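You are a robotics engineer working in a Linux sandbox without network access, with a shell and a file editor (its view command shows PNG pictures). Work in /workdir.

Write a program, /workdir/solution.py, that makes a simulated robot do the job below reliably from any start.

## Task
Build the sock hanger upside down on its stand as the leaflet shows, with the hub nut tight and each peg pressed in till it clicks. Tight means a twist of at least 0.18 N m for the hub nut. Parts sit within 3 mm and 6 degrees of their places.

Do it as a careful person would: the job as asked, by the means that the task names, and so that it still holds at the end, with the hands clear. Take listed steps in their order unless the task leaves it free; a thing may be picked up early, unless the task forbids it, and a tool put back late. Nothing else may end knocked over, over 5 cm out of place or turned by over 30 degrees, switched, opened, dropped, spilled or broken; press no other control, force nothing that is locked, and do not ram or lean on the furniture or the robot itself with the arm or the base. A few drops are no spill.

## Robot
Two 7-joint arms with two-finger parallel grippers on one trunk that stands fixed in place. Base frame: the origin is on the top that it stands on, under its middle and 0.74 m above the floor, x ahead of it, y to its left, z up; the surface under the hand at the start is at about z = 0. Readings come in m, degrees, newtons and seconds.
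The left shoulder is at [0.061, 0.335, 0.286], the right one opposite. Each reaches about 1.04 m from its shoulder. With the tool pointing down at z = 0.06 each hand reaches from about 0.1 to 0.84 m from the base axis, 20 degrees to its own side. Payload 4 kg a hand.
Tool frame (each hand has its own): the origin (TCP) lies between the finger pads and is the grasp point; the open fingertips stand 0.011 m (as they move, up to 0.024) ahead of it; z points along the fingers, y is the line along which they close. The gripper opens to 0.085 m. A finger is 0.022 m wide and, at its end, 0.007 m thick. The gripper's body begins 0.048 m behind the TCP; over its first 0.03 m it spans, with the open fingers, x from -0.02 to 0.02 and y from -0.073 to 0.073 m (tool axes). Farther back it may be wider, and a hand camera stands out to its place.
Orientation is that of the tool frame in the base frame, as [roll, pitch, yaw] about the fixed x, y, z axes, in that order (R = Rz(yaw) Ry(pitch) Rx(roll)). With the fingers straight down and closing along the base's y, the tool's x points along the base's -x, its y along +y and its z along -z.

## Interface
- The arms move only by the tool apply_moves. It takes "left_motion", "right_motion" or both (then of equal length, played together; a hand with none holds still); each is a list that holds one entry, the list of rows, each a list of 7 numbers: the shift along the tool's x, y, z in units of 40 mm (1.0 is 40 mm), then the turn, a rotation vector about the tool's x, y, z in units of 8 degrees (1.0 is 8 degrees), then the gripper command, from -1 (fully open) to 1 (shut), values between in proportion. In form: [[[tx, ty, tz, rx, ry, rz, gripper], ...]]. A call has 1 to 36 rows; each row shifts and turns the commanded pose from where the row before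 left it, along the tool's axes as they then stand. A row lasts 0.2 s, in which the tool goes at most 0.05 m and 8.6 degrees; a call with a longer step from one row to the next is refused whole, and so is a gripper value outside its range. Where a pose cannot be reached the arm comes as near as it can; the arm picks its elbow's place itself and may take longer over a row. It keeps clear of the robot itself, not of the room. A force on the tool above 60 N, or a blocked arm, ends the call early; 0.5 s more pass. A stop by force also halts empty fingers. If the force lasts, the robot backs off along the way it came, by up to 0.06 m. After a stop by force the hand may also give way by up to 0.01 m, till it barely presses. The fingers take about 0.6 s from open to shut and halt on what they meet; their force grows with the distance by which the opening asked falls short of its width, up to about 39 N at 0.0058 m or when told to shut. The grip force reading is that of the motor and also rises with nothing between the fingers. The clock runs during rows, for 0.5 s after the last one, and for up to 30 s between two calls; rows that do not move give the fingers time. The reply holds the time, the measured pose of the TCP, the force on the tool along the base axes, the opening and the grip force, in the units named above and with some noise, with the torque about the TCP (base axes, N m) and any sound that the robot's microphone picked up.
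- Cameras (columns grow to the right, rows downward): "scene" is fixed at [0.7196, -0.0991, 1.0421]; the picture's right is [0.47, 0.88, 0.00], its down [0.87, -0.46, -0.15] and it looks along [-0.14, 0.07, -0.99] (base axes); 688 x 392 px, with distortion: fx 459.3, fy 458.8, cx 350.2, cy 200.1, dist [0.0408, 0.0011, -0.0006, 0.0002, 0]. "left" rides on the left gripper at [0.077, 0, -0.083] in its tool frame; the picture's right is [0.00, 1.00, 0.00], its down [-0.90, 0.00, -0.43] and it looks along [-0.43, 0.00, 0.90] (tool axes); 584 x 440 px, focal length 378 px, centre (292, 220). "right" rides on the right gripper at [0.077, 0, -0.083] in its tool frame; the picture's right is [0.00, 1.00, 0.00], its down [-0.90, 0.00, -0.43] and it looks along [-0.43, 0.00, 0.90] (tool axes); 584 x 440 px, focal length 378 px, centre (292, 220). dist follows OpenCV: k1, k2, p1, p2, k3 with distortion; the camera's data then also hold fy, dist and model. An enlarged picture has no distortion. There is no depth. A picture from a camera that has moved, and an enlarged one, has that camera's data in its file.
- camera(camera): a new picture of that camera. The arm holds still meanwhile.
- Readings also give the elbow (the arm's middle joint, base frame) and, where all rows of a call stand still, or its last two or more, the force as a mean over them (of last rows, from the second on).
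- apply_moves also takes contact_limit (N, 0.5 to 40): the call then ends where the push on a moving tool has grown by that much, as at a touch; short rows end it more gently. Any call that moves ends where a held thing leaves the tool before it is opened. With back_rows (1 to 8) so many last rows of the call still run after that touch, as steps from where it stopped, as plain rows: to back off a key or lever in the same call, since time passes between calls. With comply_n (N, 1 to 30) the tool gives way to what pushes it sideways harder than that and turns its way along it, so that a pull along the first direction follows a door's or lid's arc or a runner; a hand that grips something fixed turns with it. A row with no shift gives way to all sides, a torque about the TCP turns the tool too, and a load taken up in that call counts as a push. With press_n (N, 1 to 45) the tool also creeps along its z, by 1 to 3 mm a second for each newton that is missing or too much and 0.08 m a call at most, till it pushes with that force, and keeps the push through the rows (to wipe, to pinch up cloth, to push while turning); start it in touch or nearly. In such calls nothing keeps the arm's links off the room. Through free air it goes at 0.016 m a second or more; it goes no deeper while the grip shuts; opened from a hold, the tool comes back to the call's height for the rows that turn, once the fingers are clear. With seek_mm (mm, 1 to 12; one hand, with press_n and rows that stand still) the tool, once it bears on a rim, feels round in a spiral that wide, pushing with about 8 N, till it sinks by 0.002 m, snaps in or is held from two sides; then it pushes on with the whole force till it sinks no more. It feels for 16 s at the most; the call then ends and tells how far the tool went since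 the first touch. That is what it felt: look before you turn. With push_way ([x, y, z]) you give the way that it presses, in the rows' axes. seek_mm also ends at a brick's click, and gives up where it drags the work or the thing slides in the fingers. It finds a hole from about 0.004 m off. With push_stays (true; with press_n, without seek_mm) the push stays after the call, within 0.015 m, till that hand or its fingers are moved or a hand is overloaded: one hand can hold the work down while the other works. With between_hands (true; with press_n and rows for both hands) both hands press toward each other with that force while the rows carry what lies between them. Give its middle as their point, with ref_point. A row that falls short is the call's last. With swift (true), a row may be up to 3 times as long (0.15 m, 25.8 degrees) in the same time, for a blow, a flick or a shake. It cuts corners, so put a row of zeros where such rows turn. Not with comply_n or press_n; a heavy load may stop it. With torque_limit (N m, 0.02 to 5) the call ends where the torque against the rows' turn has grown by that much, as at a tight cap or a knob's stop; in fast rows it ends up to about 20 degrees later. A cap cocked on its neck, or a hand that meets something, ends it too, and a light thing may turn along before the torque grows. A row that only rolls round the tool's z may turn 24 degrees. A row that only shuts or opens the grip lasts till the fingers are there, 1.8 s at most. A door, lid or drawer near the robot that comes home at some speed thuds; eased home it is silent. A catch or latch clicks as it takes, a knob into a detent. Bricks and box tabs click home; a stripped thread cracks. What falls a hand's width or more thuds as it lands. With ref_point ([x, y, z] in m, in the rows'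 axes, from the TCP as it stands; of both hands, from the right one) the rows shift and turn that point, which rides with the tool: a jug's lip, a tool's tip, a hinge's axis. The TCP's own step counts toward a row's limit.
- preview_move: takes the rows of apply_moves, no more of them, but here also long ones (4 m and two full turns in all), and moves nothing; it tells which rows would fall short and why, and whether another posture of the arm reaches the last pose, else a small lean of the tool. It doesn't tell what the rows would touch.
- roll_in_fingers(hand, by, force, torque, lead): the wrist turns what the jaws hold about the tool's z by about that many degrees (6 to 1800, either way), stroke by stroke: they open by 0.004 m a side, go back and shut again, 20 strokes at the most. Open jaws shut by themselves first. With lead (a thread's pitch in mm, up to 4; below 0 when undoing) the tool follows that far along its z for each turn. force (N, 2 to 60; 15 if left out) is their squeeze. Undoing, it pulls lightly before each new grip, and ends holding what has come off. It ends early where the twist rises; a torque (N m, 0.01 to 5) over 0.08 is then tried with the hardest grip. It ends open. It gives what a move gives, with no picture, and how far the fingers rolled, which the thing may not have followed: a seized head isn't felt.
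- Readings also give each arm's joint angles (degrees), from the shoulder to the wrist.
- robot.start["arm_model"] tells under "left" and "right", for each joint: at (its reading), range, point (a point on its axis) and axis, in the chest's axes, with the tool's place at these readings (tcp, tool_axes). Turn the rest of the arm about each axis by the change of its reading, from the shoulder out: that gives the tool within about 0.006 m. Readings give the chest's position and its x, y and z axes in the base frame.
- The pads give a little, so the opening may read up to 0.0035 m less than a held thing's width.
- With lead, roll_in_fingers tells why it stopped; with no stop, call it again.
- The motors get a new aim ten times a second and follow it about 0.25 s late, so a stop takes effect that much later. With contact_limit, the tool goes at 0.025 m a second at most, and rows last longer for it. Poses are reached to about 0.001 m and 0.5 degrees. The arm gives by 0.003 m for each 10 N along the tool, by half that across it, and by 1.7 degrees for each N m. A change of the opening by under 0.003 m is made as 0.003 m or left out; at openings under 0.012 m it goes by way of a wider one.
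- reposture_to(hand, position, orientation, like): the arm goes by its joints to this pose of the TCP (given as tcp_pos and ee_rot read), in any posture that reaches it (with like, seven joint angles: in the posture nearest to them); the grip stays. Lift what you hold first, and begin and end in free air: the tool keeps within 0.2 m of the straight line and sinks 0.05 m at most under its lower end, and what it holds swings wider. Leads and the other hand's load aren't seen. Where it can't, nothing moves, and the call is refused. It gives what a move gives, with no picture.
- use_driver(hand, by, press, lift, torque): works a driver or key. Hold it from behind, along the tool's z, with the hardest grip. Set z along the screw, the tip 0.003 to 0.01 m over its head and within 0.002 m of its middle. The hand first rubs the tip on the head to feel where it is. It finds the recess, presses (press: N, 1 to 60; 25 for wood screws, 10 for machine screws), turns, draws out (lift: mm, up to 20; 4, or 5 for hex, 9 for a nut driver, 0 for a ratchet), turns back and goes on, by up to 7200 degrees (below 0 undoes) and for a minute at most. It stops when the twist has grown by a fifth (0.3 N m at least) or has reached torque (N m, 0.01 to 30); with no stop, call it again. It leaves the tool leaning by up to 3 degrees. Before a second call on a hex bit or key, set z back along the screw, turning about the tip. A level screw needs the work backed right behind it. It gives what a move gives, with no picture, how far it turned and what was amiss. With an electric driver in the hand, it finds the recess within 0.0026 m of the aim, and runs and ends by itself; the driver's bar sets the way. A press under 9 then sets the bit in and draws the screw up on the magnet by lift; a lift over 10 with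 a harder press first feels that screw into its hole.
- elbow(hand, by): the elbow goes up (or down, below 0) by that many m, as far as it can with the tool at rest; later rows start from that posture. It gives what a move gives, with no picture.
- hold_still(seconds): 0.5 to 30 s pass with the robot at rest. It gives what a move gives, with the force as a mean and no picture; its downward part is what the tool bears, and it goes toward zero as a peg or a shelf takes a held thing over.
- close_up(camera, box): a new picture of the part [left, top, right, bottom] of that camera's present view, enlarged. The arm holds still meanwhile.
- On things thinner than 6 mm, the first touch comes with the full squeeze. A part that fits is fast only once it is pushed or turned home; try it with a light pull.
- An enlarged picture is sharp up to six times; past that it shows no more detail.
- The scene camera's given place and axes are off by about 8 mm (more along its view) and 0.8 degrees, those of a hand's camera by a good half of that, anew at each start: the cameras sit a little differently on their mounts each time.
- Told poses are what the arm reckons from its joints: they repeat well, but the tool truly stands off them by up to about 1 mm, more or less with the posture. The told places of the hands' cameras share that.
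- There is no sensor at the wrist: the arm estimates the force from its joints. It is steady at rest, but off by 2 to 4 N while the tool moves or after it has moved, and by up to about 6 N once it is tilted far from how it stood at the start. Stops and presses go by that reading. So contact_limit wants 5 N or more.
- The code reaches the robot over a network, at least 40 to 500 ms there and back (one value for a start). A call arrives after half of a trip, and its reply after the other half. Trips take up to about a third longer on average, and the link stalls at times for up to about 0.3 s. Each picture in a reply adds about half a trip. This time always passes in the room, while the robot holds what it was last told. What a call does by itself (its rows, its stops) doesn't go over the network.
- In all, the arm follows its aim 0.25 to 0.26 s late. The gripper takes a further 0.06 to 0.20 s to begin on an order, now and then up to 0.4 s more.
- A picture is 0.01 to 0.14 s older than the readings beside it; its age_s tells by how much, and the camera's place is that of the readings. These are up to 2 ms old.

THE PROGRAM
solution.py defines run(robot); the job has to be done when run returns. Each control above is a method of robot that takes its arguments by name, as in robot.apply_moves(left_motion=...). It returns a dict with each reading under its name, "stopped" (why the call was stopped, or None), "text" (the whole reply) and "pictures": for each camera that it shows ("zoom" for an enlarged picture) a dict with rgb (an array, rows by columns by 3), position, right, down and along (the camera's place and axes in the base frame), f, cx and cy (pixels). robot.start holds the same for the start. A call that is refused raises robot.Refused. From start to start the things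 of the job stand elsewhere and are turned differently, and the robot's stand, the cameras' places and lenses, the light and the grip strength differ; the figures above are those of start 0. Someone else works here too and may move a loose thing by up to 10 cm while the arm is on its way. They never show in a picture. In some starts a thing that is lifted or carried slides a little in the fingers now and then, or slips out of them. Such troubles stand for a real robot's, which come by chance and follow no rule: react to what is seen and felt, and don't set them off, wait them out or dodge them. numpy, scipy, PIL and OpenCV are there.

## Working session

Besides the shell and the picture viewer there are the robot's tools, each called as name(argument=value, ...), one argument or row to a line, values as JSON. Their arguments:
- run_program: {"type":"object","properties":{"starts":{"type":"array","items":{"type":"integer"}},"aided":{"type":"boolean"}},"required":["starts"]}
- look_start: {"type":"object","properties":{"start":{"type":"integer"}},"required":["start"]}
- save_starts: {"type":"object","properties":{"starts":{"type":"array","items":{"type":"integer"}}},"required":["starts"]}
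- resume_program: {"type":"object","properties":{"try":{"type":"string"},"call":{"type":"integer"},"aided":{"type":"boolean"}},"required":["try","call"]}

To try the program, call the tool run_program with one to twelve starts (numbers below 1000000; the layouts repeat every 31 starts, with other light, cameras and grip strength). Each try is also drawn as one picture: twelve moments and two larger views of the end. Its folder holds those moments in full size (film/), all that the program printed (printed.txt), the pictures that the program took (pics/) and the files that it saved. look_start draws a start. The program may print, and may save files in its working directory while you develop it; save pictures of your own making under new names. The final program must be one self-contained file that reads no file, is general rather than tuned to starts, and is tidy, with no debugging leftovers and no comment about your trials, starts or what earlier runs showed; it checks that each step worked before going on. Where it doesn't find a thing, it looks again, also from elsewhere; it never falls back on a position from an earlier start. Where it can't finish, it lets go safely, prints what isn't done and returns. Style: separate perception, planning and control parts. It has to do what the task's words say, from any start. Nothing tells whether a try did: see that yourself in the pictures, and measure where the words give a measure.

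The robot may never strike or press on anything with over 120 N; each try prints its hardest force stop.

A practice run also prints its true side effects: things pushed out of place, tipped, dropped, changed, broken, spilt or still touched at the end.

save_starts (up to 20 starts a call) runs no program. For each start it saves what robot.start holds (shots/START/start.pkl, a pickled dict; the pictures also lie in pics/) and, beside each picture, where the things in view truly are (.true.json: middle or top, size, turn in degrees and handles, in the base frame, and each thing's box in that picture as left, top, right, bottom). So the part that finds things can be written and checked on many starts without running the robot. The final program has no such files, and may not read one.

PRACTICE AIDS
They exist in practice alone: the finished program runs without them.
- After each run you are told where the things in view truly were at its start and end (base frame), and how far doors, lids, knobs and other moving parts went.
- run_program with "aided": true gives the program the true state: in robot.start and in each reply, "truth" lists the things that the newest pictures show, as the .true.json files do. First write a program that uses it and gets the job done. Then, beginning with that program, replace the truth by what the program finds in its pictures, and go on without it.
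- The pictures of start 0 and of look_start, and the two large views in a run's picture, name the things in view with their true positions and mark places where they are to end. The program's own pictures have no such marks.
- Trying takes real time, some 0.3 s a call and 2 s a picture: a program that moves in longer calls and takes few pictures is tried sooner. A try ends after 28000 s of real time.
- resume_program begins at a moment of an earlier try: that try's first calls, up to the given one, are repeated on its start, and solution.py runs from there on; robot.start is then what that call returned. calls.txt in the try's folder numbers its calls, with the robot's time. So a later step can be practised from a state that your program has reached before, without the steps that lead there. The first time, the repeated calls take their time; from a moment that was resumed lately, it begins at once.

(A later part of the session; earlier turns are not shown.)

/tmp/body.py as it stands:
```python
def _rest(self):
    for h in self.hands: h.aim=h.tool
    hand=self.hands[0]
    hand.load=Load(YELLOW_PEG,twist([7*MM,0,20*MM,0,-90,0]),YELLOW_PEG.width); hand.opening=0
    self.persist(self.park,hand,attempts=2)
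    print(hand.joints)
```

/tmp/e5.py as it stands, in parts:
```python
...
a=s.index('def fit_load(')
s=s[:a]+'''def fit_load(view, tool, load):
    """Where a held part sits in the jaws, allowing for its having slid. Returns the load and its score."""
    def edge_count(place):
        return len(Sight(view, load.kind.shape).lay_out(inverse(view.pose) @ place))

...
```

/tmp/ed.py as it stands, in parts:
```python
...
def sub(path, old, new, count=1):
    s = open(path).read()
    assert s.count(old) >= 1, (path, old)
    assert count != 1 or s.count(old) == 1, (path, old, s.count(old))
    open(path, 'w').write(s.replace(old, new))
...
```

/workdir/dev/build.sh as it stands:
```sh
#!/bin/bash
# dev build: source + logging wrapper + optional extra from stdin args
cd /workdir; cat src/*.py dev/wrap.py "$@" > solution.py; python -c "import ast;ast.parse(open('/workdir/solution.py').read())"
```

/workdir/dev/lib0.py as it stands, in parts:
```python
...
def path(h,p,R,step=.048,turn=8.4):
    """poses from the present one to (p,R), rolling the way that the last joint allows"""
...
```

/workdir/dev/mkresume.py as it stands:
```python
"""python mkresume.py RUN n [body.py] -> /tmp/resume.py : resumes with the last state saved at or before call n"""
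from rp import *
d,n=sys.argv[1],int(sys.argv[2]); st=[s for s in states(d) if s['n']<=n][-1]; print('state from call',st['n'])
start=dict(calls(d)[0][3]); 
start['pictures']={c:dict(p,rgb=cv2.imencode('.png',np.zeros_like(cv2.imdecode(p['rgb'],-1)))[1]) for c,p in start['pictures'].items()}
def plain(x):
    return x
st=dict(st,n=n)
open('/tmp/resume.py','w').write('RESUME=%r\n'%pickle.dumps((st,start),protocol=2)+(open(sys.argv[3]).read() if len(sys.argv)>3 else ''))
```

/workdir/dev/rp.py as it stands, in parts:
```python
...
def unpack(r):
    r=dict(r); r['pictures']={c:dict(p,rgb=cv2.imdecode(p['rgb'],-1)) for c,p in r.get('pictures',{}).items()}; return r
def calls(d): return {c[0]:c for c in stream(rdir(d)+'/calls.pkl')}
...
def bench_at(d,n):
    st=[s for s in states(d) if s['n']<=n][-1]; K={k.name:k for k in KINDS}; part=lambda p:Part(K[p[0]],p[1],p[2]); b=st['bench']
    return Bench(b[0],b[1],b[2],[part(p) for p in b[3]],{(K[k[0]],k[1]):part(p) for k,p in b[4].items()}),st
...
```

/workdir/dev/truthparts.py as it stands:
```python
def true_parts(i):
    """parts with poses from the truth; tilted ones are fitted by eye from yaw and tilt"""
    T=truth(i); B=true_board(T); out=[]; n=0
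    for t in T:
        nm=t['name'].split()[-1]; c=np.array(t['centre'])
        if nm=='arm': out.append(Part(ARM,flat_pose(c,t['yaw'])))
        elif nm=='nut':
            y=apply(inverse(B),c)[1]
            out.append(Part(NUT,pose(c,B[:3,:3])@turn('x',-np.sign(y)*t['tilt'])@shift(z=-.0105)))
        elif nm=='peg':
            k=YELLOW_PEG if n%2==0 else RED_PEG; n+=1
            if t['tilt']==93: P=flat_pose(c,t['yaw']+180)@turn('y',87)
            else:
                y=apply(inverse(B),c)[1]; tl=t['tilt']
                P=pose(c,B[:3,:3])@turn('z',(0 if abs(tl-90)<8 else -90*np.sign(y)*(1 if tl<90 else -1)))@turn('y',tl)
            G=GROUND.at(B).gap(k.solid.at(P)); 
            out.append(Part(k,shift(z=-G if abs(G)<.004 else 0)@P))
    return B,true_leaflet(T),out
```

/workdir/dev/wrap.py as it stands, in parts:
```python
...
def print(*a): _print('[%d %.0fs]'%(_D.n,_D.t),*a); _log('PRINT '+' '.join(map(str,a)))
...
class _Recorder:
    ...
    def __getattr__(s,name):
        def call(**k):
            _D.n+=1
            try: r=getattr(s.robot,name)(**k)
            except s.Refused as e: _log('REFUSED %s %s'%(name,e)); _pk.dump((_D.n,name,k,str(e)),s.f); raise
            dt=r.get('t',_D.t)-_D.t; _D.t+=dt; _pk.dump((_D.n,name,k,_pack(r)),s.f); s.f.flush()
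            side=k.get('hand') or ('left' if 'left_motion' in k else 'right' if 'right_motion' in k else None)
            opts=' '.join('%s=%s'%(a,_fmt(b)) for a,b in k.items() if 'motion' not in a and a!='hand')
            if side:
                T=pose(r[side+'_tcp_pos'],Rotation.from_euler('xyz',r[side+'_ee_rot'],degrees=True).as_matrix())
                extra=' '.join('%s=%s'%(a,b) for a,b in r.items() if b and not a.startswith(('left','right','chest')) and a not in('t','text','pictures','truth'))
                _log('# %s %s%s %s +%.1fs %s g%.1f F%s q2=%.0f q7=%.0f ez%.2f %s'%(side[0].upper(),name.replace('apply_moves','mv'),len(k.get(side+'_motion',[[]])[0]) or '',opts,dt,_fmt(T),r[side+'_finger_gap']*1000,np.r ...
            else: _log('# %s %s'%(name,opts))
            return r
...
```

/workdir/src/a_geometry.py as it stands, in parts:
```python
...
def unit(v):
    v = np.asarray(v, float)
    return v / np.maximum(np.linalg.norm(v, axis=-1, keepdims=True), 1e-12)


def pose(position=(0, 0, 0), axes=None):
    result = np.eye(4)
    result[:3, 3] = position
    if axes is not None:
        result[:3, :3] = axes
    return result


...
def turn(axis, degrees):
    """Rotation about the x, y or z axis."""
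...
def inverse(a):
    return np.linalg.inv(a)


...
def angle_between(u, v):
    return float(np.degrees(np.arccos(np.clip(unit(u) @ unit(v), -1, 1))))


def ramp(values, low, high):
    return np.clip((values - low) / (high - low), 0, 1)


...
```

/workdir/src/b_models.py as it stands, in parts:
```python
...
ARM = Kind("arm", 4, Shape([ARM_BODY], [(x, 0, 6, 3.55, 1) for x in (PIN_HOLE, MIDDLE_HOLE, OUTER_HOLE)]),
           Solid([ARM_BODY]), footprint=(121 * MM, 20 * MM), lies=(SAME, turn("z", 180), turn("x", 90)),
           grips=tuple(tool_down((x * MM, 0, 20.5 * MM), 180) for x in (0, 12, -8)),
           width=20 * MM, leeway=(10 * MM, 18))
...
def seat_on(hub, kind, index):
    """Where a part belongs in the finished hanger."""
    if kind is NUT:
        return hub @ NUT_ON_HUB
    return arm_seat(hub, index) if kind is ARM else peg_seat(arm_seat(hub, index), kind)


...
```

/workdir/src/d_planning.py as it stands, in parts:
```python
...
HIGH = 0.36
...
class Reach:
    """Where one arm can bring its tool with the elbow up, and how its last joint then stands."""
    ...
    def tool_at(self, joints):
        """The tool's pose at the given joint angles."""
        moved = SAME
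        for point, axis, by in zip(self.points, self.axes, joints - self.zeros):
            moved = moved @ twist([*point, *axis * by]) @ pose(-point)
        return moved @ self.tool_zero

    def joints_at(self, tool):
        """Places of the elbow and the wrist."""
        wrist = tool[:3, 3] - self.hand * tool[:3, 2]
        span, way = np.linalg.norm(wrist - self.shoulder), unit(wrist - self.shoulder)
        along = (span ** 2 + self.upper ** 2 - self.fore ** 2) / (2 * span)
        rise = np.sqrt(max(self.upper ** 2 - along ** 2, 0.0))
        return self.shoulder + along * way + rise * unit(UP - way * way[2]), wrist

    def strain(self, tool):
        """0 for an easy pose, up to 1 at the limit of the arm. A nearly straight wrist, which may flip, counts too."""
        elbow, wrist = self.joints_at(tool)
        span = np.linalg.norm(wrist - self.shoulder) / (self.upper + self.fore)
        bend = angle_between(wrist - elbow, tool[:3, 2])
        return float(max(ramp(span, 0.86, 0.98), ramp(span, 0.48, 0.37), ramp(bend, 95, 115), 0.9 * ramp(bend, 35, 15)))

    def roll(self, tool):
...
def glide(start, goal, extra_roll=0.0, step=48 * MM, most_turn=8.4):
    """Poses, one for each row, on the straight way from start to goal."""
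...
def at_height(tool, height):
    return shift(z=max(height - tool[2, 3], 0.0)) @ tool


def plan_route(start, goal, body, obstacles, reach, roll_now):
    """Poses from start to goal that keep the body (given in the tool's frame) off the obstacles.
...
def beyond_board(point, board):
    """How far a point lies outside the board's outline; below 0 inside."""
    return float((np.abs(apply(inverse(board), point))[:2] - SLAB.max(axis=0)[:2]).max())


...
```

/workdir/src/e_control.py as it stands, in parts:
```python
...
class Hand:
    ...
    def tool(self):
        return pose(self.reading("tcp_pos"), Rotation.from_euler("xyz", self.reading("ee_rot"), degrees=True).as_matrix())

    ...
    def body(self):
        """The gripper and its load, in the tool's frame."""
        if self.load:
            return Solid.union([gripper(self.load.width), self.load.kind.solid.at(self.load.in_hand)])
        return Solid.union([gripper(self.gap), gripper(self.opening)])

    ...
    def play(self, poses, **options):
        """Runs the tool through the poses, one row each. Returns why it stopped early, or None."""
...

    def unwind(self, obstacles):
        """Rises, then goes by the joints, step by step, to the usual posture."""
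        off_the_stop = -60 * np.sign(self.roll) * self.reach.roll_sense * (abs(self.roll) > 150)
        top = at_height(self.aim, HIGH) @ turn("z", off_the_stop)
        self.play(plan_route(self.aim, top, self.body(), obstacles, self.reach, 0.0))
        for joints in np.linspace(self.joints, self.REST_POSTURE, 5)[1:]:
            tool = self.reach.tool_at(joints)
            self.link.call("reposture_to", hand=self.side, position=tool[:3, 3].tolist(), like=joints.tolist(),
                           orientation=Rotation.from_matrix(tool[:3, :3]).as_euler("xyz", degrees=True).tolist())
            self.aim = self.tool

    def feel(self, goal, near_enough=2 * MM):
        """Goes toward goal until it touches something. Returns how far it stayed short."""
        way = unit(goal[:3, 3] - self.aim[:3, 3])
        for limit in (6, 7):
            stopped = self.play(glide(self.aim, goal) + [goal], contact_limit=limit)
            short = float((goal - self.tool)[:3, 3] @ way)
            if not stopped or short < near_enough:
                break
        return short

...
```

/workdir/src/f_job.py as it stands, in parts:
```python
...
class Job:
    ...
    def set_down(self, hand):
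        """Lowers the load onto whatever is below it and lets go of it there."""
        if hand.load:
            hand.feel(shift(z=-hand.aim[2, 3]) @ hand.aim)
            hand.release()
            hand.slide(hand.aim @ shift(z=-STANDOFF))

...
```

```bash
cd /workdir; cat > /tmp/j3.py <<'E'
import sys; sys.path.insert(0,'/workdir/dev')
from rp import *
rows=[]
for d in sorted(os.listdir('/workdir/runs')):
    if not d[:3].isdigit() or not 11<=int(d[:3])<=15 or not os.path.exists('/workdir/runs/%s/calls.pkl'%d): continue
    C=calls(d); st=unpack(C[0][3])
    for side in('left','right'):
        R=Reach(st,side)
        for n in sorted(C):
            r=C[n][3]
            if isinstance(r,dict) and side+'_joint angles' in r and side+'_motion' in C[n][2]:
                q=r[side+'_joint angles']
                T=pose(r[side+'_tcp_pos'],Rotation.from_euler('xyz',r[side+'_ee_rot'],degrees=True).as_matrix())
                e,w=R.joints_at(T); bend=angle_between(w-e,T[:3,2])
                # elbow swivel
                re=np.array(r[side+'_elbow']); way=unit(w-R.shoulder); a=unit((e-R.shoulder)-way*((e-R.shoulder)@way)); b=unit((re-R.shoulder)-way*((re-R.shoulder)@way))
                sw=np.degrees(np.arctan2(np.cross(a,b)@way,a@b))
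                rows.append((d,side,n,bend,q,sw,R.roll(T)))
print(R.upper,R.fore,R.hand)
import collections
seen=set()
for d,side,n,bend,q,sw,roll in rows:
    if (bend<32 or abs(q[5])<28 or abs(q[4])>85) and (d,side,n//12) not in seen:
        seen.add((d,side,n//12)); print(d,side,n,'bend %.0f'%bend,np.round(q).astype(int),'swivel %.0f'%sw,'roll %.0f'%roll)
for s in('left','right'): print(s,np.percentile([r[5] for r in rows if r[1]==s],[0,5,25,50,75,95,100]).round())
E
python /tmp/j3.py; grep -n "REFUSED\|reposture" runs/01[1-6]*/trace.txt | cut -c1-250 | head -20
```

```text
0.420848418002063 0.31443710647374173 0.30950016155085275
011_start1 left 10 bend 21 [ 62  18  31 117 -29  23 -61] swivel 10 roll -89
011_start1 left 33 bend 29 [  3  42 -12 108 -50  24 103] swivel -9 roll 111
011_start1 left 36 bend 29 [  3  44 -13 108 -50  22 104] swivel -10 roll 113
011_start1 left 222 bend 16 [ 42  29  12 126 -14  15   5] swivel 5 roll -19
011_start1 left 228 bend 16 [ 41  29  12 126 -14  15   5] swivel 5 roll -19
011_start1 left 313 bend 40 [ 13  52 -36  86 -23  25  78] swivel -29 roll 106
011_start1 left 354 bend 43 [ 13  52 -30  90 -57  26 112] swivel -24 roll 123
011_start1 right 19 bend 20 [ 67  19  41 118 -37  25 -51] swivel -14 roll -87
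011_start1 right 280 bend 30 [ 28  35   6 117 -10  30 -15] swivel -3 roll -23
011_start11 left 10 bend 22 [ 71  23  42 114 -41  28 -51] swivel 17 roll -89
011_start11 left 191 bend 38 [ 12  61 -46  82   2  20  59] swivel -40 roll 109
011_start11 left 196 bend 38 [ 12  61 -46  82   3  20  59] swivel -40 roll 108
011_start11 left 245 bend 41 [  7  57 -49  86   1  22  60] swivel -40 roll 109
011_start11 right 19 bend 20 [ 67  19  41 118 -37  25 -50] swivel -14 roll -87
011_start11 right 116 bend 24 [ 18  27  12 129 -12  25  35] swivel -5 roll 20
011_start11 right 120 bend 19 [ 16  31  10 130 -13  19  36] swivel -4 roll 20
011_start3 left 10 bend 21 [ 72  22  46 116 -43  28 -48] swivel 17 roll -88
011_start3 left 353 bend 42 [ -5  60 -54  95  10  19  60] swivel -45 roll 123
011_start3 left 408 bend 40 [  6  58 -52  85  10  24  51] swivel -43 roll 105
011_start3 right 19 bend 21 [ 35  17  -1 117   0  20 -86] swivel 1 roll -87
011_start3 right 63 bend 28 [ 25  28   2 124  -1  28 -87] swivel 0 roll -90
011_start3 right 262 bend 42 [  3  56 -50  90  -2  21  64] swivel 41 roll 113
011_start3 right 264 bend 39 [  8  60 -48  87  -2  18  64] swivel 41 roll 114
011_start3 right 292 bend 41 [  7  52 -42  90 -22  22  80] swivel 33 roll 113
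011_start3 right 330 bend 42 [ 13  49 -31  90 -42  26  97] swivel 24 roll 114
011_start3 right 454 bend 30 [ 25  36  14 118 -17  31   3] swivel -7 roll -13
011_start5 left 10 bend 21 [ 69  20  39 117 -36  25 -55] swivel 13 roll -90
011_start5 left 29 bend 31 [ 40  37  12 113 -14  31  41] swivel 6 roll 27
011_start5 left 226 bend 40 [ 12  52 -38  87 -21  23  76] swivel -30 roll 107
011_start5 left 228 bend 37 [ 16  56 -37  84 -20  21  76] swivel -31 roll 108
011_start5 left 431 bend 13 [ 45  29  19 127 -38  16  50] swivel 8 roll 14
011_start5 right 19 bend 20 [ 60  18  31 118 -28  23 -59] swivel -10 roll -87
011_start5 right 87 bend 30 [  2  31  -3 120   2  30  85] swivel 2 roll 86
011_start5 right 142 bend 30 [ 35  30  12 121 -12  30  14] swivel -6 roll 1
011_start5 right 144 bend 28 [ 34  32  12 122 -12  28  15] swivel -5 roll 1
011_start5 right 252 bend 38 [  5  65 -54  88  22  18  45] swivel 47 roll 117
011_start5 right 286 bend 44 [ -4  64 -61  93  19  16  51] swivel 53 roll 126
011_start5 right 288 bend 42 [  1  66 -59  90  20  14  50] swivel 52 roll 127
012_start0 left 13 bend 26 [ 65  27  31 103 -33  30 -64] swivel 14 roll -93
012_start0 left 181 bend 25 [ 74  31  25 126  11  19  18] swivel 12 roll -13
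012_start0 left 192 bend 28 [ 52  59 -22  69  49  34 128] swivel -20 roll 148
012_start0 left 210 bend 38 [ 28  55 -28  71 -24  28  70] swivel -24 roll 90
012_start0 left 364 bend 24 [ -7  31 -32 127  17  22 -35] swivel -17 roll 6
012_start0 left 401 bend 36 [ 16  75 -63  72  43  20  28] swivel -60 roll 110
012_start0 right 22 bend 17 [ 53  11  31 126 -22  19 -64] swivel -6 roll -87
012_start0 right 27 bend 14 [ 38  29   4 121  -4  15  -2] swivel -1 roll -10
012_start0 right 42 bend 27 [  6  35  23 123 -29  31  -5] swivel -12 roll -31
012_start0 right 96 bend 24 [  9  28  -6 127  -4  24 -13] swivel 4 roll -6
012_start0 right 200 bend 31 [ 17  33  16 116  -9  32 -52] swivel -7 roll -67
012_start0 right 204 bend 30 [ 15  34  15 116 -10  30 -50] swivel -7 roll -66
012_start0 right 232 bend 31 [-12  30  -1 122  -3  31 -30] swivel 2 roll -29
012_start0 right 272 bend 46 [-12  56 -60  96  12  27  58] swivel 48 roll 119
012_start0 right 301 bend 48 [-12  55 -56  97   2  26  69] swivel 45 roll 122
012_start0 right 342 bend 48 [ -7  50 -44  99 -31  26  98] swivel 34 roll 127
012_start11 left 10 bend 22 [ 70  22  42 114 -40  28 -52] swivel 17 roll -90
012_start11 left 250 bend 41 [ 13  52 -34  87 -36  25  90] swivel -27 roll 112
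012_start11 left 252 bend 39 [ 16  56 -34  85 -36  22  90] swivel -28 roll 113
012_start11 left 306 bend 30 [ 28  37 -21 120  49  38  84] swivel -13 roll 101
012_start11 left 397 bend 41 [  8  56 -46  87 -10  22  70] swivel -37 roll 111
012_start11 left 445 bend 31 [ -6  33 -14 116  11  31  29] swivel -9 roll 42
012_start11 right 19 bend 20 [ 67  19  40 118 -37  24 -50] swivel -14 roll -86
012_start11 right 118 bend 25 [ 21  27  17 129 -19  27  43] swivel -7 roll 24
012_start11 right 120 bend 23 [ 20  29  16 130 -20  24  44] swivel -7 roll 24
012_start11 right 139 bend 11 [ 27  28  -4 132 -26  10  49] swivel 3 roll 56
012_start11 right 144 bend 11 [ 26  28  -4 132 -26  10  48] swivel 3 roll 56
012_start11 right 240 bend 31 [ 26  32  11 117 -15  32  89] swivel -5 roll 77
012_start11 right 312 bend 44 [  9  51 -32  96 -64  24 122] swivel 25 roll 131
012_start11 right 388 bend 30 [ 22  32   1 116   0  30 -21] swivel 0 roll -23
012_start11 right 455 bend 42 [  3  55 -49  90  -7  21  69] swivel 39 roll 114
012_start11 right 456 bend 40 [  7  59 -47  87  -6  19  68] swivel 40 roll 116
012_start11 right 489 bend 41 [  8  53 -43  87 -12  25  69] swivel 34 roll 105
012_start2 left 10 bend 20 [ 74  20  48 119 -43  26 -46] swivel 17 roll -87
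012_start2 left 28 bend 21 [ 43  32  15 119 -43  26  38] swivel 7 roll 21
012_start2 left 233 bend 20 [ 28  32   6 118   3  19 -17] swivel 2 roll -27
012_start2 left 240 bend 20 [ 29  32   6 119   3  19 -17] swivel 3 roll -28
012_start2 left 271 bend 50 [-36  46 -60 118 -12  25  90] swivel -41 roll 139
012_start2 left 276 bend 51 [-36  46 -60 118 -12  25  90] swivel -40 roll 139
012_start2 left 303 bend 32 [ 48  36 -11 117  12  32 -25] swivel -7 roll -14
012_start2 left 424 bend 23 [  1  27  -6 130  13  24 -60] swivel -4 roll -55
012_start2 right 19 bend 21 [ 71  21  46 117 -42  27 -46] swivel -17 roll -86
012_start2 right 336 bend 42 [ -9  44 -49 112 -31  16  93] swivel 33 roll 130
012_start2 right 367 bend 41 [-14  49 -62 112  11  14  53] swivel 44 roll 128
012_start2 right 372 bend 41 [-14  49 -61 112  12  14  53] swivel 44 roll 128
012_start2 right 401 bend 51 [-17  41 -48 115 -50  25 -65] swivel 31 roll -45
012_start4 left 10 bend 22 [  25   21  -14  111   14   23 -100] swivel -7 roll -87
012_start4 left 324 bend 40 [  17   50  -35   82  -24   26 -105] swivel -28 roll -80
012_start4 left 390 bend 41 [  15   51  -37   83  -21   26 -106] swivel -30 roll -79
012_start4 left 409 bend 30 [ 13  32 -26 119  29  33 -72] swivel -15 roll -48
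012_start4 left 515 bend 28 [  -2   29  -10  123   16   28 -147] swivel -6 roll -138
012_start4 left 517 bend 26 [  -1   31   -9  123   17   26 -147] swivel -5 roll -138
012_start4 right 19 bend 20 [ 74  21  50 118 -45  27 -43] swivel -18 roll -87
012_start4 right 86 bend 31 [ 18  38  12 112 -14  32  81] swivel -7 roll 66
012_start4 right 113 bend 29 [ 35  29   4 123  -4  29  54] swivel -1 roll 49
012_start4 right 120 bend 29 [ 35  29   4 123  -3  29  54] swivel -1 roll 49
012_start4 right 161 bend 23 [ 24  39  24 106 -32  26  21] swivel -15 roll -13
012_start4 right 284 bend 31 [ 14  30 -27 110  22  32  -9] swivel 14 roll 14
012_start4 right 304 bend 42 [  4  56 -50  88   0  24  62] swivel 41 roll 110
012_start4 right 318 bend 32 [ 33  40   8 107  -4  32 -82] swivel -5 roll -92
012_start4 right 353 bend 41 [  2  57 -53  89   8  21  56] swivel 44 roll 113
012_start4 right 361 bend 29 [ 15  36 -31  93  28  32 -13] swivel 19 roll 16
012_start4 right 372 bend 32 [ 14  35 -32  92  25  34 -10] swivel 20 roll 17
012_start4 right 448 bend 43 [ -4  74 -77  89  57  26  20] swivel 70 roll 121
012_start4 right 525 bend 41 [  0  71 -70  85  49  27  25] swivel 63 roll 114
013_start0 right 12 bend 18 [ 52  12  31 124 -24  20 -63] swivel -6 roll -85
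013_start0 right 24 bend 26 [  6  31  10 123 -12  27  17] swivel -4 roll 6
014_start0 left 13 bend 26 [ 65  27  31 103 -32  30 -65] swivel 15 roll -94
014_start0 left 235 bend 14 [ 74  59  22  73 -16   8  -9] swivel 18 roll -73
014_start0 left 282 bend 88 [ -2  58  -2 105 -88  87 100] swivel -3 roll 100
014_start0 left 434 bend 22 [ 41  27  16 127 -41  26  91] swivel 7 roll 74
014_start0 left 545 bend 24 [  0  29 -23 126   6  22 -24] swivel -12 roll 3
014_start0 left 552 bend 23 [  0  29 -23 127   6  22 -24] swivel -12 roll 3
014_start0 left 673 bend 50 [-16  64 -76  96  34  28  38] swivel -63 roll 120
014_start0 left 701 bend 37 [ 14  80 -71  71  58  25  19] swivel -69 roll 109
014_start0 right 22 bend 18 [ 53  11  31 125 -22  20 -65] swivel -6 roll -86
014_start0 right 27 bend 11 [ 46  32   8 123   5  10 -10] swivel -3 roll -35
014_start0 right 50 bend 31 [  8  30  26 123 -26  35  -7] swivel -12 roll -30
014_start0 right 110 bend 25 [ 15  28  -3 126   1  26 -22] swivel 3 roll -18
014_start0 right 204 bend 32 [ -3  30  11 121 -14  33 -20] swivel -4 roll -30
014_start0 right 266 bend 29 [-22  35 -35 120  35  35  98] swivel 21 roll 133
014_start0 right 344 bend 29 [-12  32 -20 120  21  31 -53] swivel 12 roll -32
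014_start0 right 348 bend 24 [-11  36 -19 121  24  27 -56] swivel 12 roll -32
014_start0 right 397 bend 30 [  5  39  12 109 -12  31 -31] swivel -6 roll -45
014_start0 right 486 bend 47 [ -7  50 -44  97 -22  27  89] swivel 34 roll 122
014_start0 right 522 bend 45 [  2  50 -35  96 -38  27  99] swivel 28 roll 122
015_start1 left 10 bend 21 [ 62  18  31 117 -29  23 -60] swivel 10 roll -89
015_start1 left 33 bend 30 [ 33  40  22 106 -56  39   8] swivel 13 roll -9
015_start1 left 36 bend 28 [ 33  41  21 106 -58  38   8] swivel 13 roll -8
015_start1 left 237 bend 14 [ 64  35  43 140  55 -24 113] swivel 22 roll 7
015_start1 left 240 bend 15 [ 64  38  43 139  53 -26 114] swivel 24 roll 5
015_start1 left 252 bend 79 [ 38  21  72  90 160 -84 -24] swivel 29 roll 132
015_start1 left 270 bend 65 [  34   66   82   71  116  -90 -157] swivel 70 roll -16
015_start1 left 276 bend 51 [  36   72   78   77  110  -79 -156] swivel 70 roll -21
015_start1 left 289 bend 52 [  35   74   92   94   93 -109 -175] swivel 81 roll -29
015_start1 left 301 bend 58 [  36   73  102   92   93 -118 -175] swivel 88 roll -31
015_start1 left 313 bend 61 [  38   69  103   92   97 -118 -176] swivel 86 roll -33
015_start1 left 325 bend 61 [  41   66  105   93  100 -118 -175] swivel 86 roll -35
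015_start1 right 19 bend 20 [ 66  19  40 118 -37  25 -50] swivel -14 roll -86
015_start1 right 105 bend 30 [ 15  39  20 111 -24  33 -75] swivel -12 roll -97
015_start1 right 248 bend 56 [ 24  39  10 102 -86  62 -45] swivel -6 roll -46
015_start10 left 10 bend 20 [ 73  20  46 118 -43  27 -47] swivel 17 roll -87
015_start10 left 186 bend 40 [ 53  50  36  90 -90  62 -62] swivel 26 roll -67
015_start10 left 335 bend 32 [ 14  32  19 116 -22  34 -92] swivel 9 roll -111
015_start10 left 337 bend 30 [ 14  34  18 116 -23  32 -92] swivel 9 roll -111
015_start10 right 19 bend 21 [ 34  17  -1 117   0  20 -85] swivel 1 roll -86
015_start10 right 24 bend 26 [  54   36   12  110   -4   26 -123] swivel -6 roll -138
015_start10 right 50 bend 29 [ 28  30  11 123 -10  29 -98] swivel -5 roll -110
015_start10 right 251 bend 42 [  6  53 -44  89 -13  23  72] swivel 35 roll 110
015_start10 right 252 bend 39 [ 10  57 -43  86 -12  20  71] swivel 36 roll 111
015_start10 right 312 bend 41 [ 15  48 -27  91 -48  27  11] swivel 21 roll 24
015_start10 right 346 bend 40 [ 18  52 -27  85 -40  26  92] swivel 23 roll 109
015_start6 left 13 bend 22 [ 72  24  47 113 -45  30 -45] swivel 20 roll -87
015_start6 left 188 bend 21 [ 25  30   4 121 -24  22  60] swivel 1 roll 54
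015_start6 left 192 bend 17 [ 24  34   1 121 -26  18  62] swivel -0 roll 59
015_start6 right 22 bend 20 [ 67  19  40 118 -36  25 -51] swivel -13 roll -85
015_start6 right 109 bend 24 [ 18  39 -11 104  28  27 137] swivel 8 roll 149
015_start6 right 170 bend 31 [ 41  43  57 117 -50  48 -83] swivel -35 roll -132
015_start7 left 10 bend 20 [ 64  17  35 118 -31  23 -57] swivel 11 roll -88
015_start7 left 25 bend 28 [ 26  39  11 104 -44  31   2] swivel 6 roll -10
015_start7 left 356 bend 32 [ 25  41  32 111 -40  40 -66] swivel 20 roll -97
015_start7 left 382 bend 28 [-19  32 -30 125  26  31 106] swivel -17 roll 135
015_start7 left 384 bend 26 [-18  33 -29 125  27  29 104] swivel -16 roll 136
015_start7 right 19 bend 20 [ 72  20  47 118 -42  27 -46] swivel -17 roll -86
015_start7 right 56 bend 31 [ 40  45  31 102 -47  41   1] swivel -21 roll -28
015_start7 right 78 bend 32 [ 51  44  53 114 -49  46 -59] swivel -34 roll -107
015_start7 right 141 bend 23 [ 25  39  25 106 -31  27  20] swivel -15 roll -14
015_start7 right 144 bend 23 [ 25  39  24 107 -31  26  20] swivel -15 roll -15
015_start7 right 205 bend 42 [ -6  58 -51  97  -2  19  71] swivel 42 roll 126
015_start7 right 240 bend 42 [  5  56 -50  86   2  26  59] swivel 40 roll 106
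015_start7 right 272 bend 42 [  7  53 -43  87 -14  26  72] swivel 34 roll 107
015_start7 right 291 bend 30 [ 50  29   3 122  10  30 -30] swivel -1 roll -33
015_start7 right 361 bend 42 [  5  56 -50  86   4  26  57] swivel 40 roll 104
015_start7 right 390 bend 41 [  7  53 -43  89 -15  22  74] swivel 34 roll 111
015_start7 right 421 bend 41 [ 11  50 -35  89 -32  25  88] swivel 27 roll 111
015_start8 left 10 bend 21 [ 77  25  56 116 -51  32 -39] swivel 23 roll -86
015_start8 left 297 bend 41 [  4  60 -55  86  13  22  50] swivel -46 roll 110
015_start8 left 352 bend 40 [  16   51  -36   82  -23   26 -104] swivel -28 roll -78
015_start8 left 360 bend 35 [  22   65  -35   76  -18   18 -105] swivel -33 roll -71
015_start8 left 378 bend 41 [  18   50  -33   82  -26   27 -103] swivel -26 roll -80
015_start8 left 452 bend 40 [  2  64 -63  85  35  28  33] swivel -55 roll 106
015_start8 left 546 bend 22 [ -9  51 -70 128  67  53 -19] swivel -49 roll 49
015_start8 left 552 bend 22 [-10  50 -70 129  67  51 -18] swivel -49 roll 50
015_start8 right 19 bend 20 [ 33  17  -3 117   2  20 -88] swivel 2 roll -86
015_start8 right 51 bend 29 [ -6  35 -37 122  38  35  43] swivel 22 roll 79
015_start8 right 328 bend 41 [ 30  50  -2  92 -85  40  40] swivel 3 roll 38
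015_start8 right 481 bend 42 [  0  60 -59  89  23  24  43] swivel 50 roll 110
015_start8 right 512 bend 40 [  6  55 -50  87  10  24  51] swivel 41 roll 103
015_start8 right 555 bend 42 [ 10  50 -34  89 -35  26   0] swivel 27 roll 22
015_start8 right 576 bend 31 [ 24  39  14 110 -11  31 -57] swivel -8 roll -74
left [-71. -41. -18.  -2.  15.  38.  90.]
right [-51. -31. -11.  -1.  12.  37.  73.]
runs/012_start0/trace.txt:5:  4   12.3  # R reposture_to position=(0.45, -0.42, 0.36) orientation=(-180, 0, 120) like=(0, 30, -20, 80, 0, 70, 133.5) +6.5s <450.3 -420.3 360.2 y120.2 t0> g85.0 F[-1, 1, -1] q2=12 q7=132 ez0.70 
runs/013_start0/trace.txt:5:  4   12.5  # R reposture_to position=(0.45, -0.42, 0.36) orientation=(-180, 0, 120) like=(0, 30, -20, 80, 0, 70, 133.5) +6.6s <450.3 -419.9 359.9 y120.1 t0> g85.0 F[-1, 1, 0] q2=12 q7=132 ez0.70 
runs/014_start0/trace.txt:5:  4   12.3  # R reposture_to position=(0.45, -0.42, 0.36) orientation=(-180, 0, 120) like=(0, 30, -20, 80, 0, 70, 133.5) +6.5s <450.4 -419.5 359.6 y120.2 t0> g85.0 F[0, 1, 0] q2=12 q7=132 ez0.70 
runs/015_start1/trace.txt:659:284  609.5   REFUSED reposture_to it found no way there; nothing moved
runs/015_start1/trace.txt:660:284  609.5 PRINT Trying again: reposture_to was refused: it found no way there; nothing moved.
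runs/015_start1/trace.txt:666:288  613.2  REFUSED reposture_to it found no way there; nothing moved
runs/015_start1/trace.txt:667:288  613.2 PRINT Trying again: reposture_to was refused: it found no way there; nothing moved.
runs/015_start1/trace.txt:673:292  617.4  REFUSED reposture_to it found no way there; nothing moved
runs/015_start1/trace.txt:674:292  617.4 PRINT Trying again: reposture_to was refused: it found no way there; nothing moved.
runs/015_start1/trace.txt:680:296  620.8  REFUSED reposture_to it found no way there; nothing moved
runs/015_start1/trace.txt:681:296  620.8 PRINT Trying again: reposture_to was refused: it found no way there; nothing moved.
runs/015_start1/trace.txt:687:300  624.2  REFUSED reposture_to it found no way there; nothing moved
runs/015_start1/trace.txt:688:300  624.2 PRINT Trying again: reposture_to was refused: it found no way there; nothing moved.
runs/015_start1/trace.txt:694:304  627.6  REFUSED reposture_to it found no way there; nothing moved
runs/015_start1/trace.txt:695:304  627.6 PRINT Trying again: reposture_to was refused: it found no way there; nothing moved.
runs/015_start1/trace.txt:701:308  631.0  REFUSED reposture_to it found no way there; nothing moved
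runs/015_start1/trace.txt:702:308  631.0 PRINT Trying again: reposture_to was refused: it found no way there; nothing moved.
runs/015_start1/trace.txt:708:312  634.4  REFUSED reposture_to it found no way there; nothing moved
runs/015_start1/trace.txt:709:312  634.4 PRINT Trying again: reposture_to was refused: it found no way there; nothing moved.
runs/015_start1/trace.txt:715:316  637.8  REFUSED reposture_to it found no way there; nothing moved
```

```bash
cd /workdir; cat >> /tmp/j3.py <<'E'
print('-----')
out=[]
for d in sorted(os.listdir('/workdir/runs')):
    if not d[:3].isdigit() or not 11<=int(d[:3])<=15 or not os.path.exists('/workdir/runs/%s/calls.pkl'%d): continue
    C=calls(d); st=unpack(C[0][3])
    for side in('left','right'):
        R=Reach(st,side)
        for n in sorted(C):
            r=C[n][3]
            if isinstance(r,dict) and side+'_joint angles' in r and side+'_motion' in C[n][2]:
                q=r[side+'_joint angles']
                T=pose(r[side+'_tcp_pos'],Rotation.from_euler('xyz',r[side+'_ee_rot'],degrees=True).as_matrix())
                e,w=R.joints_at(T); bend=angle_between(w-e,T[:3,2])
                tw=angle_between(np.cross(e-R.shoulder,w-e),np.cross(w-e,T[:3,2]))
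                if tw>75 and (d,side,n//12,1) not in seen: seen.add((d,side,n//12,1)); print(d,side,n,'bend %.0f twist %.0f'%(bend,tw),np.round(q).astype(int))
E
python /tmp/j3.py | sed -n '/-----/,$p'; dev/tr 015_start1 233 246 170
```

```text
-----
011_start1 left 354 bend 43 twist 80 [ 13  52 -30  90 -57  26 112]
011_start1 right 232 bend 48 twist 78 [ 19  41  -2 101 -77  48 -50]
011_start5 right 286 bend 44 twist 81 [ -4  64 -61  93  19  16  51]
011_start5 right 288 bend 42 twist 84 [  1  66 -59  90  20  14  50]
012_start0 left 401 bend 36 twist 79 [ 16  75 -63  72  43  20  28]
012_start0 right 343 bend 45 twist 76 [ -3  55 -43  98 -31  22  98]
012_start0 right 375 bend 45 twist 76 [  4  50 -30  97 -52  28 114]
012_start11 right 312 bend 44 twist 86 [  9  51 -32  96 -64  24 122]
012_start2 right 244 bend 50 twist 79 [ 38  30  25 115 -84  63 -46]
012_start2 right 336 bend 42 twist 77 [ -9  44 -49 112 -31  16  93]
012_start2 right 367 bend 41 twist 76 [-14  49 -62 112  11  14  53]
012_start2 right 372 bend 41 twist 76 [-14  49 -61 112  12  14  53]
012_start2 right 401 bend 51 twist 77 [-17  41 -48 115 -50  25 -65]
012_start4 left 242 bend 48 twist 78 [  2  46 -32  99 -58  30 -63]
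012_start4 right 374 bend 40 twist 104 [-55  62 -56 122 -44  -7 -59]
012_start4 right 448 bend 43 twist 80 [ -4  74 -77  89  57  26  20]
014_start0 left 237 bend 13 twist 76 [ 73  62  22  74 -16   4  -9]
014_start0 left 281 bend 90 twist 85 [ -5  58   0 104 -84  90  99]
014_start0 left 701 bend 37 twist 78 [ 14  80 -71  71  58  25  19]
014_start0 right 279 bend 90 twist 90 [-20  67 -29 110 -78  65 -74]
014_start0 right 606 bend 46 twist 78 [ 21  46  -1  99 -77  46 130]
015_start1 left 237 bend 14 twist 162 [ 64  35  43 140  55 -24 113]
015_start1 left 240 bend 15 twist 164 [ 64  38  43 139  53 -26 114]
015_start1 right 247 bend 59 twist 78 [ 21  36  12 103 -82  66 -46]
015_start10 right 408 bend 37 twist 76 [ 27  48 -11  90 -68  31 114]
015_start8 right 244 bend 51 twist 78 [ 26  41  10 101 -82  57 -48]
015_start8 right 327 bend 43 twist 82 [ 28  46  -1  95 -83  43  38]
015_start8 right 563 bend 47 twist 78 [ 44  43   0 124  78  46  18]
015_start8 right 564 bend 46 twist 79 [ 44  45   0 124  80  46  16]
233 524.4 # R mv2 +1.0s <449.8 -419.3 330.5 y-89.9 t0> g25.9 F[0, -2, 1] q2=13 q7=-68 ez0.69 
233 524.4 inspect (left, yellow<425.9 116.3 18.7 y162.7 t87> s0.85)
234 527.8 # L mv13 +3.4s <426.4 115.7 138.8 y-17.4 t0> g85.1 F[-2, 0, 1] q2=27 q7=-10 ez0.66 
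235 527.8 # camera left
235 527.8 fit_pose -> (<505.9 -8.3 -0.1 y90.6 t0>, 0.6457)
235 527.8 find_parts -> (yellow<434.7 117.8 19.0 y156.6 t87> s0.87, red<523.4 218.0 19.0 y-179.4 t87> s0.80, red<414.2 292.8 19.0 y-101.4 t87> s0.53, red<313.5 253.0 19.0
236 527.8 # close_up left box=(153, 73, 442, 291)
236 527.8 locate -> yellow<436.0 117.1 19.4 y157.4 t88> s0.85
236 527.8 inspect -> yellow<436.0 117.1 19.4 y157.4 t88> s0.85
236 527.8 pick (left, yellow<436.0 117.1 19.4 y157.4 t88> s0.85)
236 527.8 plan_grasp -> Grasp(<420.7 123.7 39.7 y157.8 t26> o26 w12 c5.1)
236 527.8 approach (left, yellow<436.0 117.1 19.4 y157.4 t88> s0.85, <420.7 123.7 39.7 y157.8 t26>, 0.0261)
237 536.5 # L mv27 +8.7s <408.9 129.3 65.0 y157.7 t26> g25.6 F[-2, 0, 1] q2=35 q7=113 ez0.63 
238 536.5 # close_up left box=(189, 178, 410, 345)
238 536.5 fit_pose -> (<437.1 116.1 19.4 y157.2 t88>, 0.7528)
239 538.0 # L mv2 +1.5s <413.9 126.9 55.6 y157.2 t26> g25.6 F[-3, 0, 0] q2=37 q7=114 ez0.62 
240 539.1 # L mv2 +1.1s <414.5 125.2 54.5 y157.7 t26> g25.6 F[-2, 1, 0] q2=38 q7=114 ez0.62 
241 540.2 # L mv2 +1.1s <415.3 125.8 55.2 y157.3 t26> g25.6 F[-2, 1, 0] q2=38 q7=115 ez0.62 
241 540.2 approach -> <421.8 122.8 39.7 y157.5 t26>
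242 541.7 # L mv2 cl=6 +1.5s <422.4 122.7 39.9 y157.3 t26> g25.6 F[-2, 1, 0] q2=41 q7=116 ez0.60 
242 541.7 feel -> -4.112e-05
243 542.8 # L mv1 +1.1s <422.4 122.9 39.7 y157.3 t26> g12.2 F[-2, 1, 0] q2=41 q7=116 ez0.60 
243 542.8 shut_on -> True
244 543.9 # L mv2 +1.1s <411.8 128.1 64.9 y157.3 t26> g12.2 F[0, 1, -1] q2=35 q7=114 ez0.63 
244 543.9 hand_over (left, right)
244 543.9 plan_handover -> (<504.7 126.7 207.6 y90.1 t59>, <-35.8 0.0 41.2 y-0.0 t62>)
245 548.0 # L mv13 +4.1s <504.4 126.6 207.9 y89.6 t59> g12.2 F[-2, 1, -3] q2=38 q7=145 ez0.61 
246 548.0 # close_up left box=(179, 209, 428, 397)
246 548.0 fit_load -> (Load(yellow peg [-3.9, 0.1, 23.4, 155.4, 0.2, 90.8] w12), 0.7658)
```

```bash
cd /workdir; cat /tmp/ed.py; cat > /tmp/e1.py <<'E'
exec(open('/tmp/ed.py').read())
sub(D,'''        """0 for an easy pose, up to 1 at the limit of the arm. A nearly straight wrist, which may flip, counts too."""
        elbow, wrist = self.joints_at(tool)
        span = np.linalg.norm(wrist - self.shoulder) / (self.upper + self.fore)
        bend = angle_between(wrist - elbow, tool[:3, 2])
        return float(max(ramp(span, 0.86, 0.98), ramp(span, 0.48, 0.37), ramp(bend, 95, 115), 0.9 * ramp(bend, 35, 15)))
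''','''        """0 for an easy pose, up to 1 at the limit of the arm or where the wrist would flip over."""
        elbow, wrist = self.joints_at(tool)
        span = np.linalg.norm(wrist - self.shoulder) / (self.upper + self.fore)
        bend = angle_between(wrist - elbow, tool[:3, 2])
        wring = angle_between(np.cross(elbow - self.shoulder, wrist - elbow), np.cross(wrist - elbow, tool[:3, 2]))
        return float(ramp(np.array([span, span, bend, bend, wring]),
                          np.array([0.86, 0.48, 95, 35, 95]), np.array([0.98, 0.37, 115, 12, 125])).max())
''')
s=open(E).read(); a=s.index('    def unwind('); b=s.index('    def feel(')
s=s[:a]+'''    def unwind(self, obstacles):
        """Rises, eases the wrist's joints toward their usual angles, then takes the usual posture."""
        reach = self.reach
        off_the_stop = -60 * np.sign(self.roll) * reach.roll_sense * (abs(self.roll) > 150)
        top = at_height(self.aim, HIGH) @ turn("z", off_the_stop)
        self.play(plan_route(self.aim, top, self.body(), obstacles, reach, 0.0))
        for _ in range(16):
            way = np.subtract(self.REST_POSTURE, self.joints) * (0, 0, 0, 0, 1, 1, 1)
            if np.abs(way).max() < 45:
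                break
            self.aim = self.tool
            step = inverse(reach.tool_at(self.joints)) @ reach.tool_at(self.joints + way.clip(-25, 25))
            self.play(glide(self.aim, pose(top[:3, 3], (self.aim @ step)[:3, :3])))
        rest = reach.tool_at(self.REST_POSTURE)
        with suppress(Mishap):
            self.link.call("reposture_to", hand=self.side, position=rest[:3, 3].tolist(), like=list(self.REST_POSTURE),
                           orientation=Rotation.from_matrix(rest[:3, :3]).as_euler("xyz", degrees=True).tolist())
        self.aim = self.tool

'''+s[b:]
open(E,'w').write(s)
sub(F,'''        """Lowers the load onto whatever is below it and lets go of it there."""
        if hand.load:
''','''        """Lowers a load that is over the board onto whatever is below it and lets go of it there."""
        if hand.load and beyond_board(hand.aim[:3, 3], self.bench.board) < 0:
''')
E
python /tmp/e1.py; sed -i "s/ q2=%.0f q7=%.0f ez%.2f %s'%(/ q%s %s'%(/; s/r\[side+'_joint angles'\]\[1\],r\[side+'_joint angles'\]\[6\],r\[side+'_elbow'\]\[2\],extra/','.join('%.0f'%x for x in r[side+'_joint angles']),extra/" dev/wrap.py; grep -n "q%s" dev/wrap.py | cut -c1-80; cd dev; python mkresume.py 015_start1 282 /tmp/body.py && ./build.sh /tmp/resume.py
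```

```text
import re
def sub(path, old, new, count=1):
    s = open(path).read()
    assert s.count(old) >= 1, (path, old)
    assert count != 1 or s.count(old) == 1, (path, old, s.count(old))
    open(path, 'w').write(s.replace(old, new))
B, C, D, E, F = ['/workdir/src/' + n for n in ('b_models.py', 'c_perception.py', 'd_planning.py', 'e_control.py', 'f_job.py')]
62:                _log('# %s %s%s %s +%.1fs %s g%.1f F%s q%s %s'%(side[0].upper
state from call 262
```

resume_program(
  try="015_start1",
  call=282,
)

```text
start 1: the program ran to its end; ended at 637 s after 12 calls; force stops 0; side effects: none; picture: runs/018_start1/film.png
truly, at the start (base frame, m): hanger arm middle [0.613, -0.28, 0.018], turned -45.0 degrees; hanger arm middle [0.541, -0.194, 0.018], turned -174.0 degrees; hanger arm middle [0.487, -0.315, 0.018], turned 85.0 degrees; hanger arm middle [0.349, -0.192, 0.018], turned -79.0 degrees; swivel peg middle [0.654, 0.303, 0.019], turned -166.0 degrees; swivel peg middle [0.525, 0.213, 0.019], turned 2.0 degrees; swivel peg middle [0.625, -0.067, 0.019], turned -111.0 degrees; swivel peg middle [0.539, 0.068, 0.019], turned 19.0 degrees; swivel peg middle [0.436, 0.116, 0.019], turned -23.0 degrees; swivel peg middle [0.427, 0.31, 0.019], turned -116.0 degrees; swivel peg middle [0.541, 0.139, 0.019], turned -11.0 degrees; swivel peg middle [0.305, 0.272, 0.007], turned -56.0 degrees; hub nut middle [0.681, 0.15, 0.019], turned 6.0 degrees; sock hanger leaflet middle [0.206, -0.04, 0.133], turned 88.0 degrees; hanger hub middle [0.505, -0.01, 0.055], turned 135.0 degrees; hanger work board middle [0.505, -0.01, 0.038], turned 90.0 degrees
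truly, at the end (base frame, m): hanger arm middle [0.454, -0.061, 0.082], turned -134.0 degrees; hanger arm middle [0.454, 0.04, 0.082], turned 136.0 degrees; hanger arm middle [0.556, -0.06, 0.082], turned -44.0 degrees; hanger arm middle [0.554, 0.041, 0.082], turned 46.0 degrees; swivel peg middle [0.509, -0.164, 0.019], turned -90.0 degrees; swivel peg middle [0.525, 0.213, 0.019], turned 2.0 degrees; swivel peg middle [0.565, 0.001, 0.019], turned -120.0 degrees; swivel peg middle [0.431, -0.188, 0.019], turned -92.0 degrees; swivel peg middle [0.458, -0.058, 0.113], turned -134.0 degrees; swivel peg middle [0.427, 0.31, 0.019], turned -117.0 degrees; swivel peg middle [0.457, 0.037, 0.113], turned 135.0 degrees; swivel peg middle [0.305, 0.272, 0.007], turned -56.0 degrees; hub nut middle [0.505, -0.01, 0.098], turned -87.0 degrees
[294 637s] [25.4, 16.0, 51.4, 88.8, -12.5, 81.4, -102.9]
calls 294, t 637, cpu 1
```

```bash
cd /workdir; dev/tr 018_start1 282 300 200
```

```text
282 608.7 put_aside (left)
282 608.7 plan_put_aside -> <507.5 -156.2 39.5 y90.0 t3>
283 611.8 # L mv9 +3.1s <576.5 265.5 360.8 y-5.7 t22> g12.2 F[-2, -1, 0] q27,38,70,66,123,-107,-145 
284 613.7 # L mv6 +1.9s <577.7 265.9 359.5 y-20.5 t48> g12.2 F[-2, -1, -1] q44,18,74,108,109,-65,-95 
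285 615.4 # L mv4 +1.7s <576.9 267.2 360.7 y-7.4 t65> g12.2 F[-2, 0, 1] q82,32,108,134,64,-49,-59 
286 617.2 # L mv4 +1.8s <577.1 265.6 359.6 y22.4 t71> g12.2 F[-1, 1, 1] q94,52,102,127,68,-11,-88 
287 618.8 # L mv3 +1.6s <577.5 266.9 359.3 y46.9 t78> g12.2 F[-1, 0, 3] q88,52,78,109,44,36,-74 
288 620.3 # L mv4 +1.5s <577.2 265.9 360.5 y77.1 t67> g12.2 F[0, 0, 2] q66,53,64,72,22,80,-42 
289 624.4 # L reposture_to position=(0.461, 0.3287, 0.3657) like=(0, 12, 0, 82, 0, 86, 0) orientation=(180, 0.008994, 0.004863) +4.1s <461.6 328.3 366.0 y-0.2 t0> g12.2 F[-2, 0, 1] q0,12,0,82,0,86,0 
290 628.5 # L mv16 +4.1s <508.5 -156.3 68.0 y90.4 t3> g12.2 F[-1, -1, 0] q57,61,28,55,-29,68,-122 
291 630.6 # L mv2 cl=6 +2.1s <509.1 -156.1 42.2 y90.4 t3> g12.2 F[-1, 1, 2] q57,62,28,56,-29,65,-122 stopped=stopped in row 1 (left hand): the force on the tool changed by as much as was asked; the co
291 630.6 feel -> 0.01474
292 631.7 # L mv1 +1.1s <509.1 -156.1 42.1 y90.4 t3> g25.9 F[0, 1, 1] q57,62,28,56,-30,65,-122 
293 632.8 # L mv2 +1.1s <509.0 -154.6 70.1 y90.4 t3> g25.9 F[-2, -1, 0] q57,60,28,56,-29,68,-122 
294 637.3 # L mv18 +4.5s <451.6 419.9 331.0 y129.7 t0> g25.9 F[-2, -1, 0] q25,16,51,89,-12,81,-103 
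294 637.3 PRINT [25.4, 16.0, 51.4, 88.8, -12.5, 81.4, -102.9]
```

```bash
cd /workdir; cat > /tmp/j4.py <<'E'
import sys; sys.path.insert(0,'/workdir/dev')
from rp import *
for d in ['015_start1','015_start8','014_start0','012_start2','015_start10','015_start7']:
    C=calls(d); st=unpack(C[0][3]); b,_=bench_at(d,200)
    for side in('left','right'):
        R=Reach(st,side)
        print(d,side,[(round(R.roll(seat_on(b.hub,ARM,i)@ARM.grips[0])),round(R.strain(seat_on(b.hub,ARM,i)@ARM.grips[0]),1)) for i in range(4)])
    os.system("grep -A3 'lay_arm (' /workdir/runs/%s/trace.txt | grep -o 'lay_arm ([a-z]*, [0-9]\\|q7=[-0-9]*' | tr '\\n' ' '; echo"%d)
E
python /tmp/j4.py
```

```text
lay_arm (right, 0 q7=-68 q7=-68 q7=-69 lay_arm (right, 1 q7=17 q7=16 q7=17 lay_arm (right, 2 q7=82 q7=82 q7=82 lay_arm (left, 3 q7=107 q7=108 q7=107 
lay_arm (right, 0 q7=-95 q7=-95 q7=-95 lay_arm (right, 1 q7=-12 q7=-11 q7=-12 lay_arm (right, 2 q7=76 q7=77 q7=77 lay_arm (right, 3 q7=-163 q7=-164 q7=-164 
lay_arm (right, 0 q7=-65 q7=-64 lay_arm (right, 1 q7=8 q7=8 q7=7 lay_arm (right, 2 q7=93 q7=93 q7=93 lay_arm (right, 3 q7=-153 q7=-153 q7=-153 lay_arm (left, 3 q7=103 q7=103 q7=103 
lay_arm (right, 0 q7=-23 q7=-22 lay_arm (right, 1 q7=66 q7=66 q7=66 lay_arm (right, 2 q7=142 q7=142 lay_arm (left, 3 q7=70 q7=71 q7=70 
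lay_arm (right, 0 q7=-92 q7=-93 q7=-93 lay_arm (right, 1 q7=-10 q7=-10 q7=-10 lay_arm (right, 2 q7=77 q7=77 q7=77 lay_arm (right, 3 q7=158 q7=157 q7=157 
lay_arm (right, 0 q7=-66 q7=-66 lay_arm (right, 1 q7=20 q7=21 q7=20 lay_arm (right, 2 q7=103 q7=103 lay_arm (right, 3 q7=-149 q7=-149 q7=-149 
015_start1 left [(14, 0.0), (-85, 0.0), (-169, 0.2), (109, 0.0)]
015_start1 right [(-93, 0.0), (5, 0.0), (101, 0.0), (-176, 0.0)]
015_start8 left [(8, 0.0), (-90, 0.0), (-174, 0.2), (104, 0.0)]
015_start8 right [(-88, 0.0), (11, 0.0), (106, 0.0), (-172, 0.0)]
014_start0 left [(0, 0.0), (-96, 0.2), (-180, 0.9), (97, 0.2)]
014_start0 right [(-80, 0.0), (22, 0.0), (116, 0.0), (-164, 0.0)]
012_start2 left [(-43, 0.0), (-134, 0.0), (146, 0.0), (58, 0.0)]
012_start2 right [(-41, 0.0), (61, 0.0), (148, 0.0), (-131, 0.0)]
015_start10 left [(8, 0.0), (-90, 0.0), (-174, 0.2), (104, 0.0)]
015_start10 right [(-88, 0.0), (11, 0.0), (106, 0.0), (-172, 0.0)]
015_start7 left [(8, 0.0), (-90, 0.0), (-174, 0.2), (104, 0.0)]
015_start7 right [(-88, 0.0), (10, 0.0), (106, 0.0), (-172, 0.0)]
```

```bash
cd /workdir/dev; ./build.sh; timeout 560 python fake.py 9 2>&1 | tail -8
```

```text
[272 564s] Fitted yellow peg 4 of 4.
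[298 611s] Fitted red peg 1 of 4.
[323 655s] Fitted red peg 2 of 4.
[349 701s] Fitted red peg 3 of 4.
[375 743s] Fitted red peg 4 of 4.
[380 751s] The sock hanger is built.
calls 380, t 751, cpu 84
[380 751s] calls 380 t 751 cpu 57 pics 97 seated 13
```

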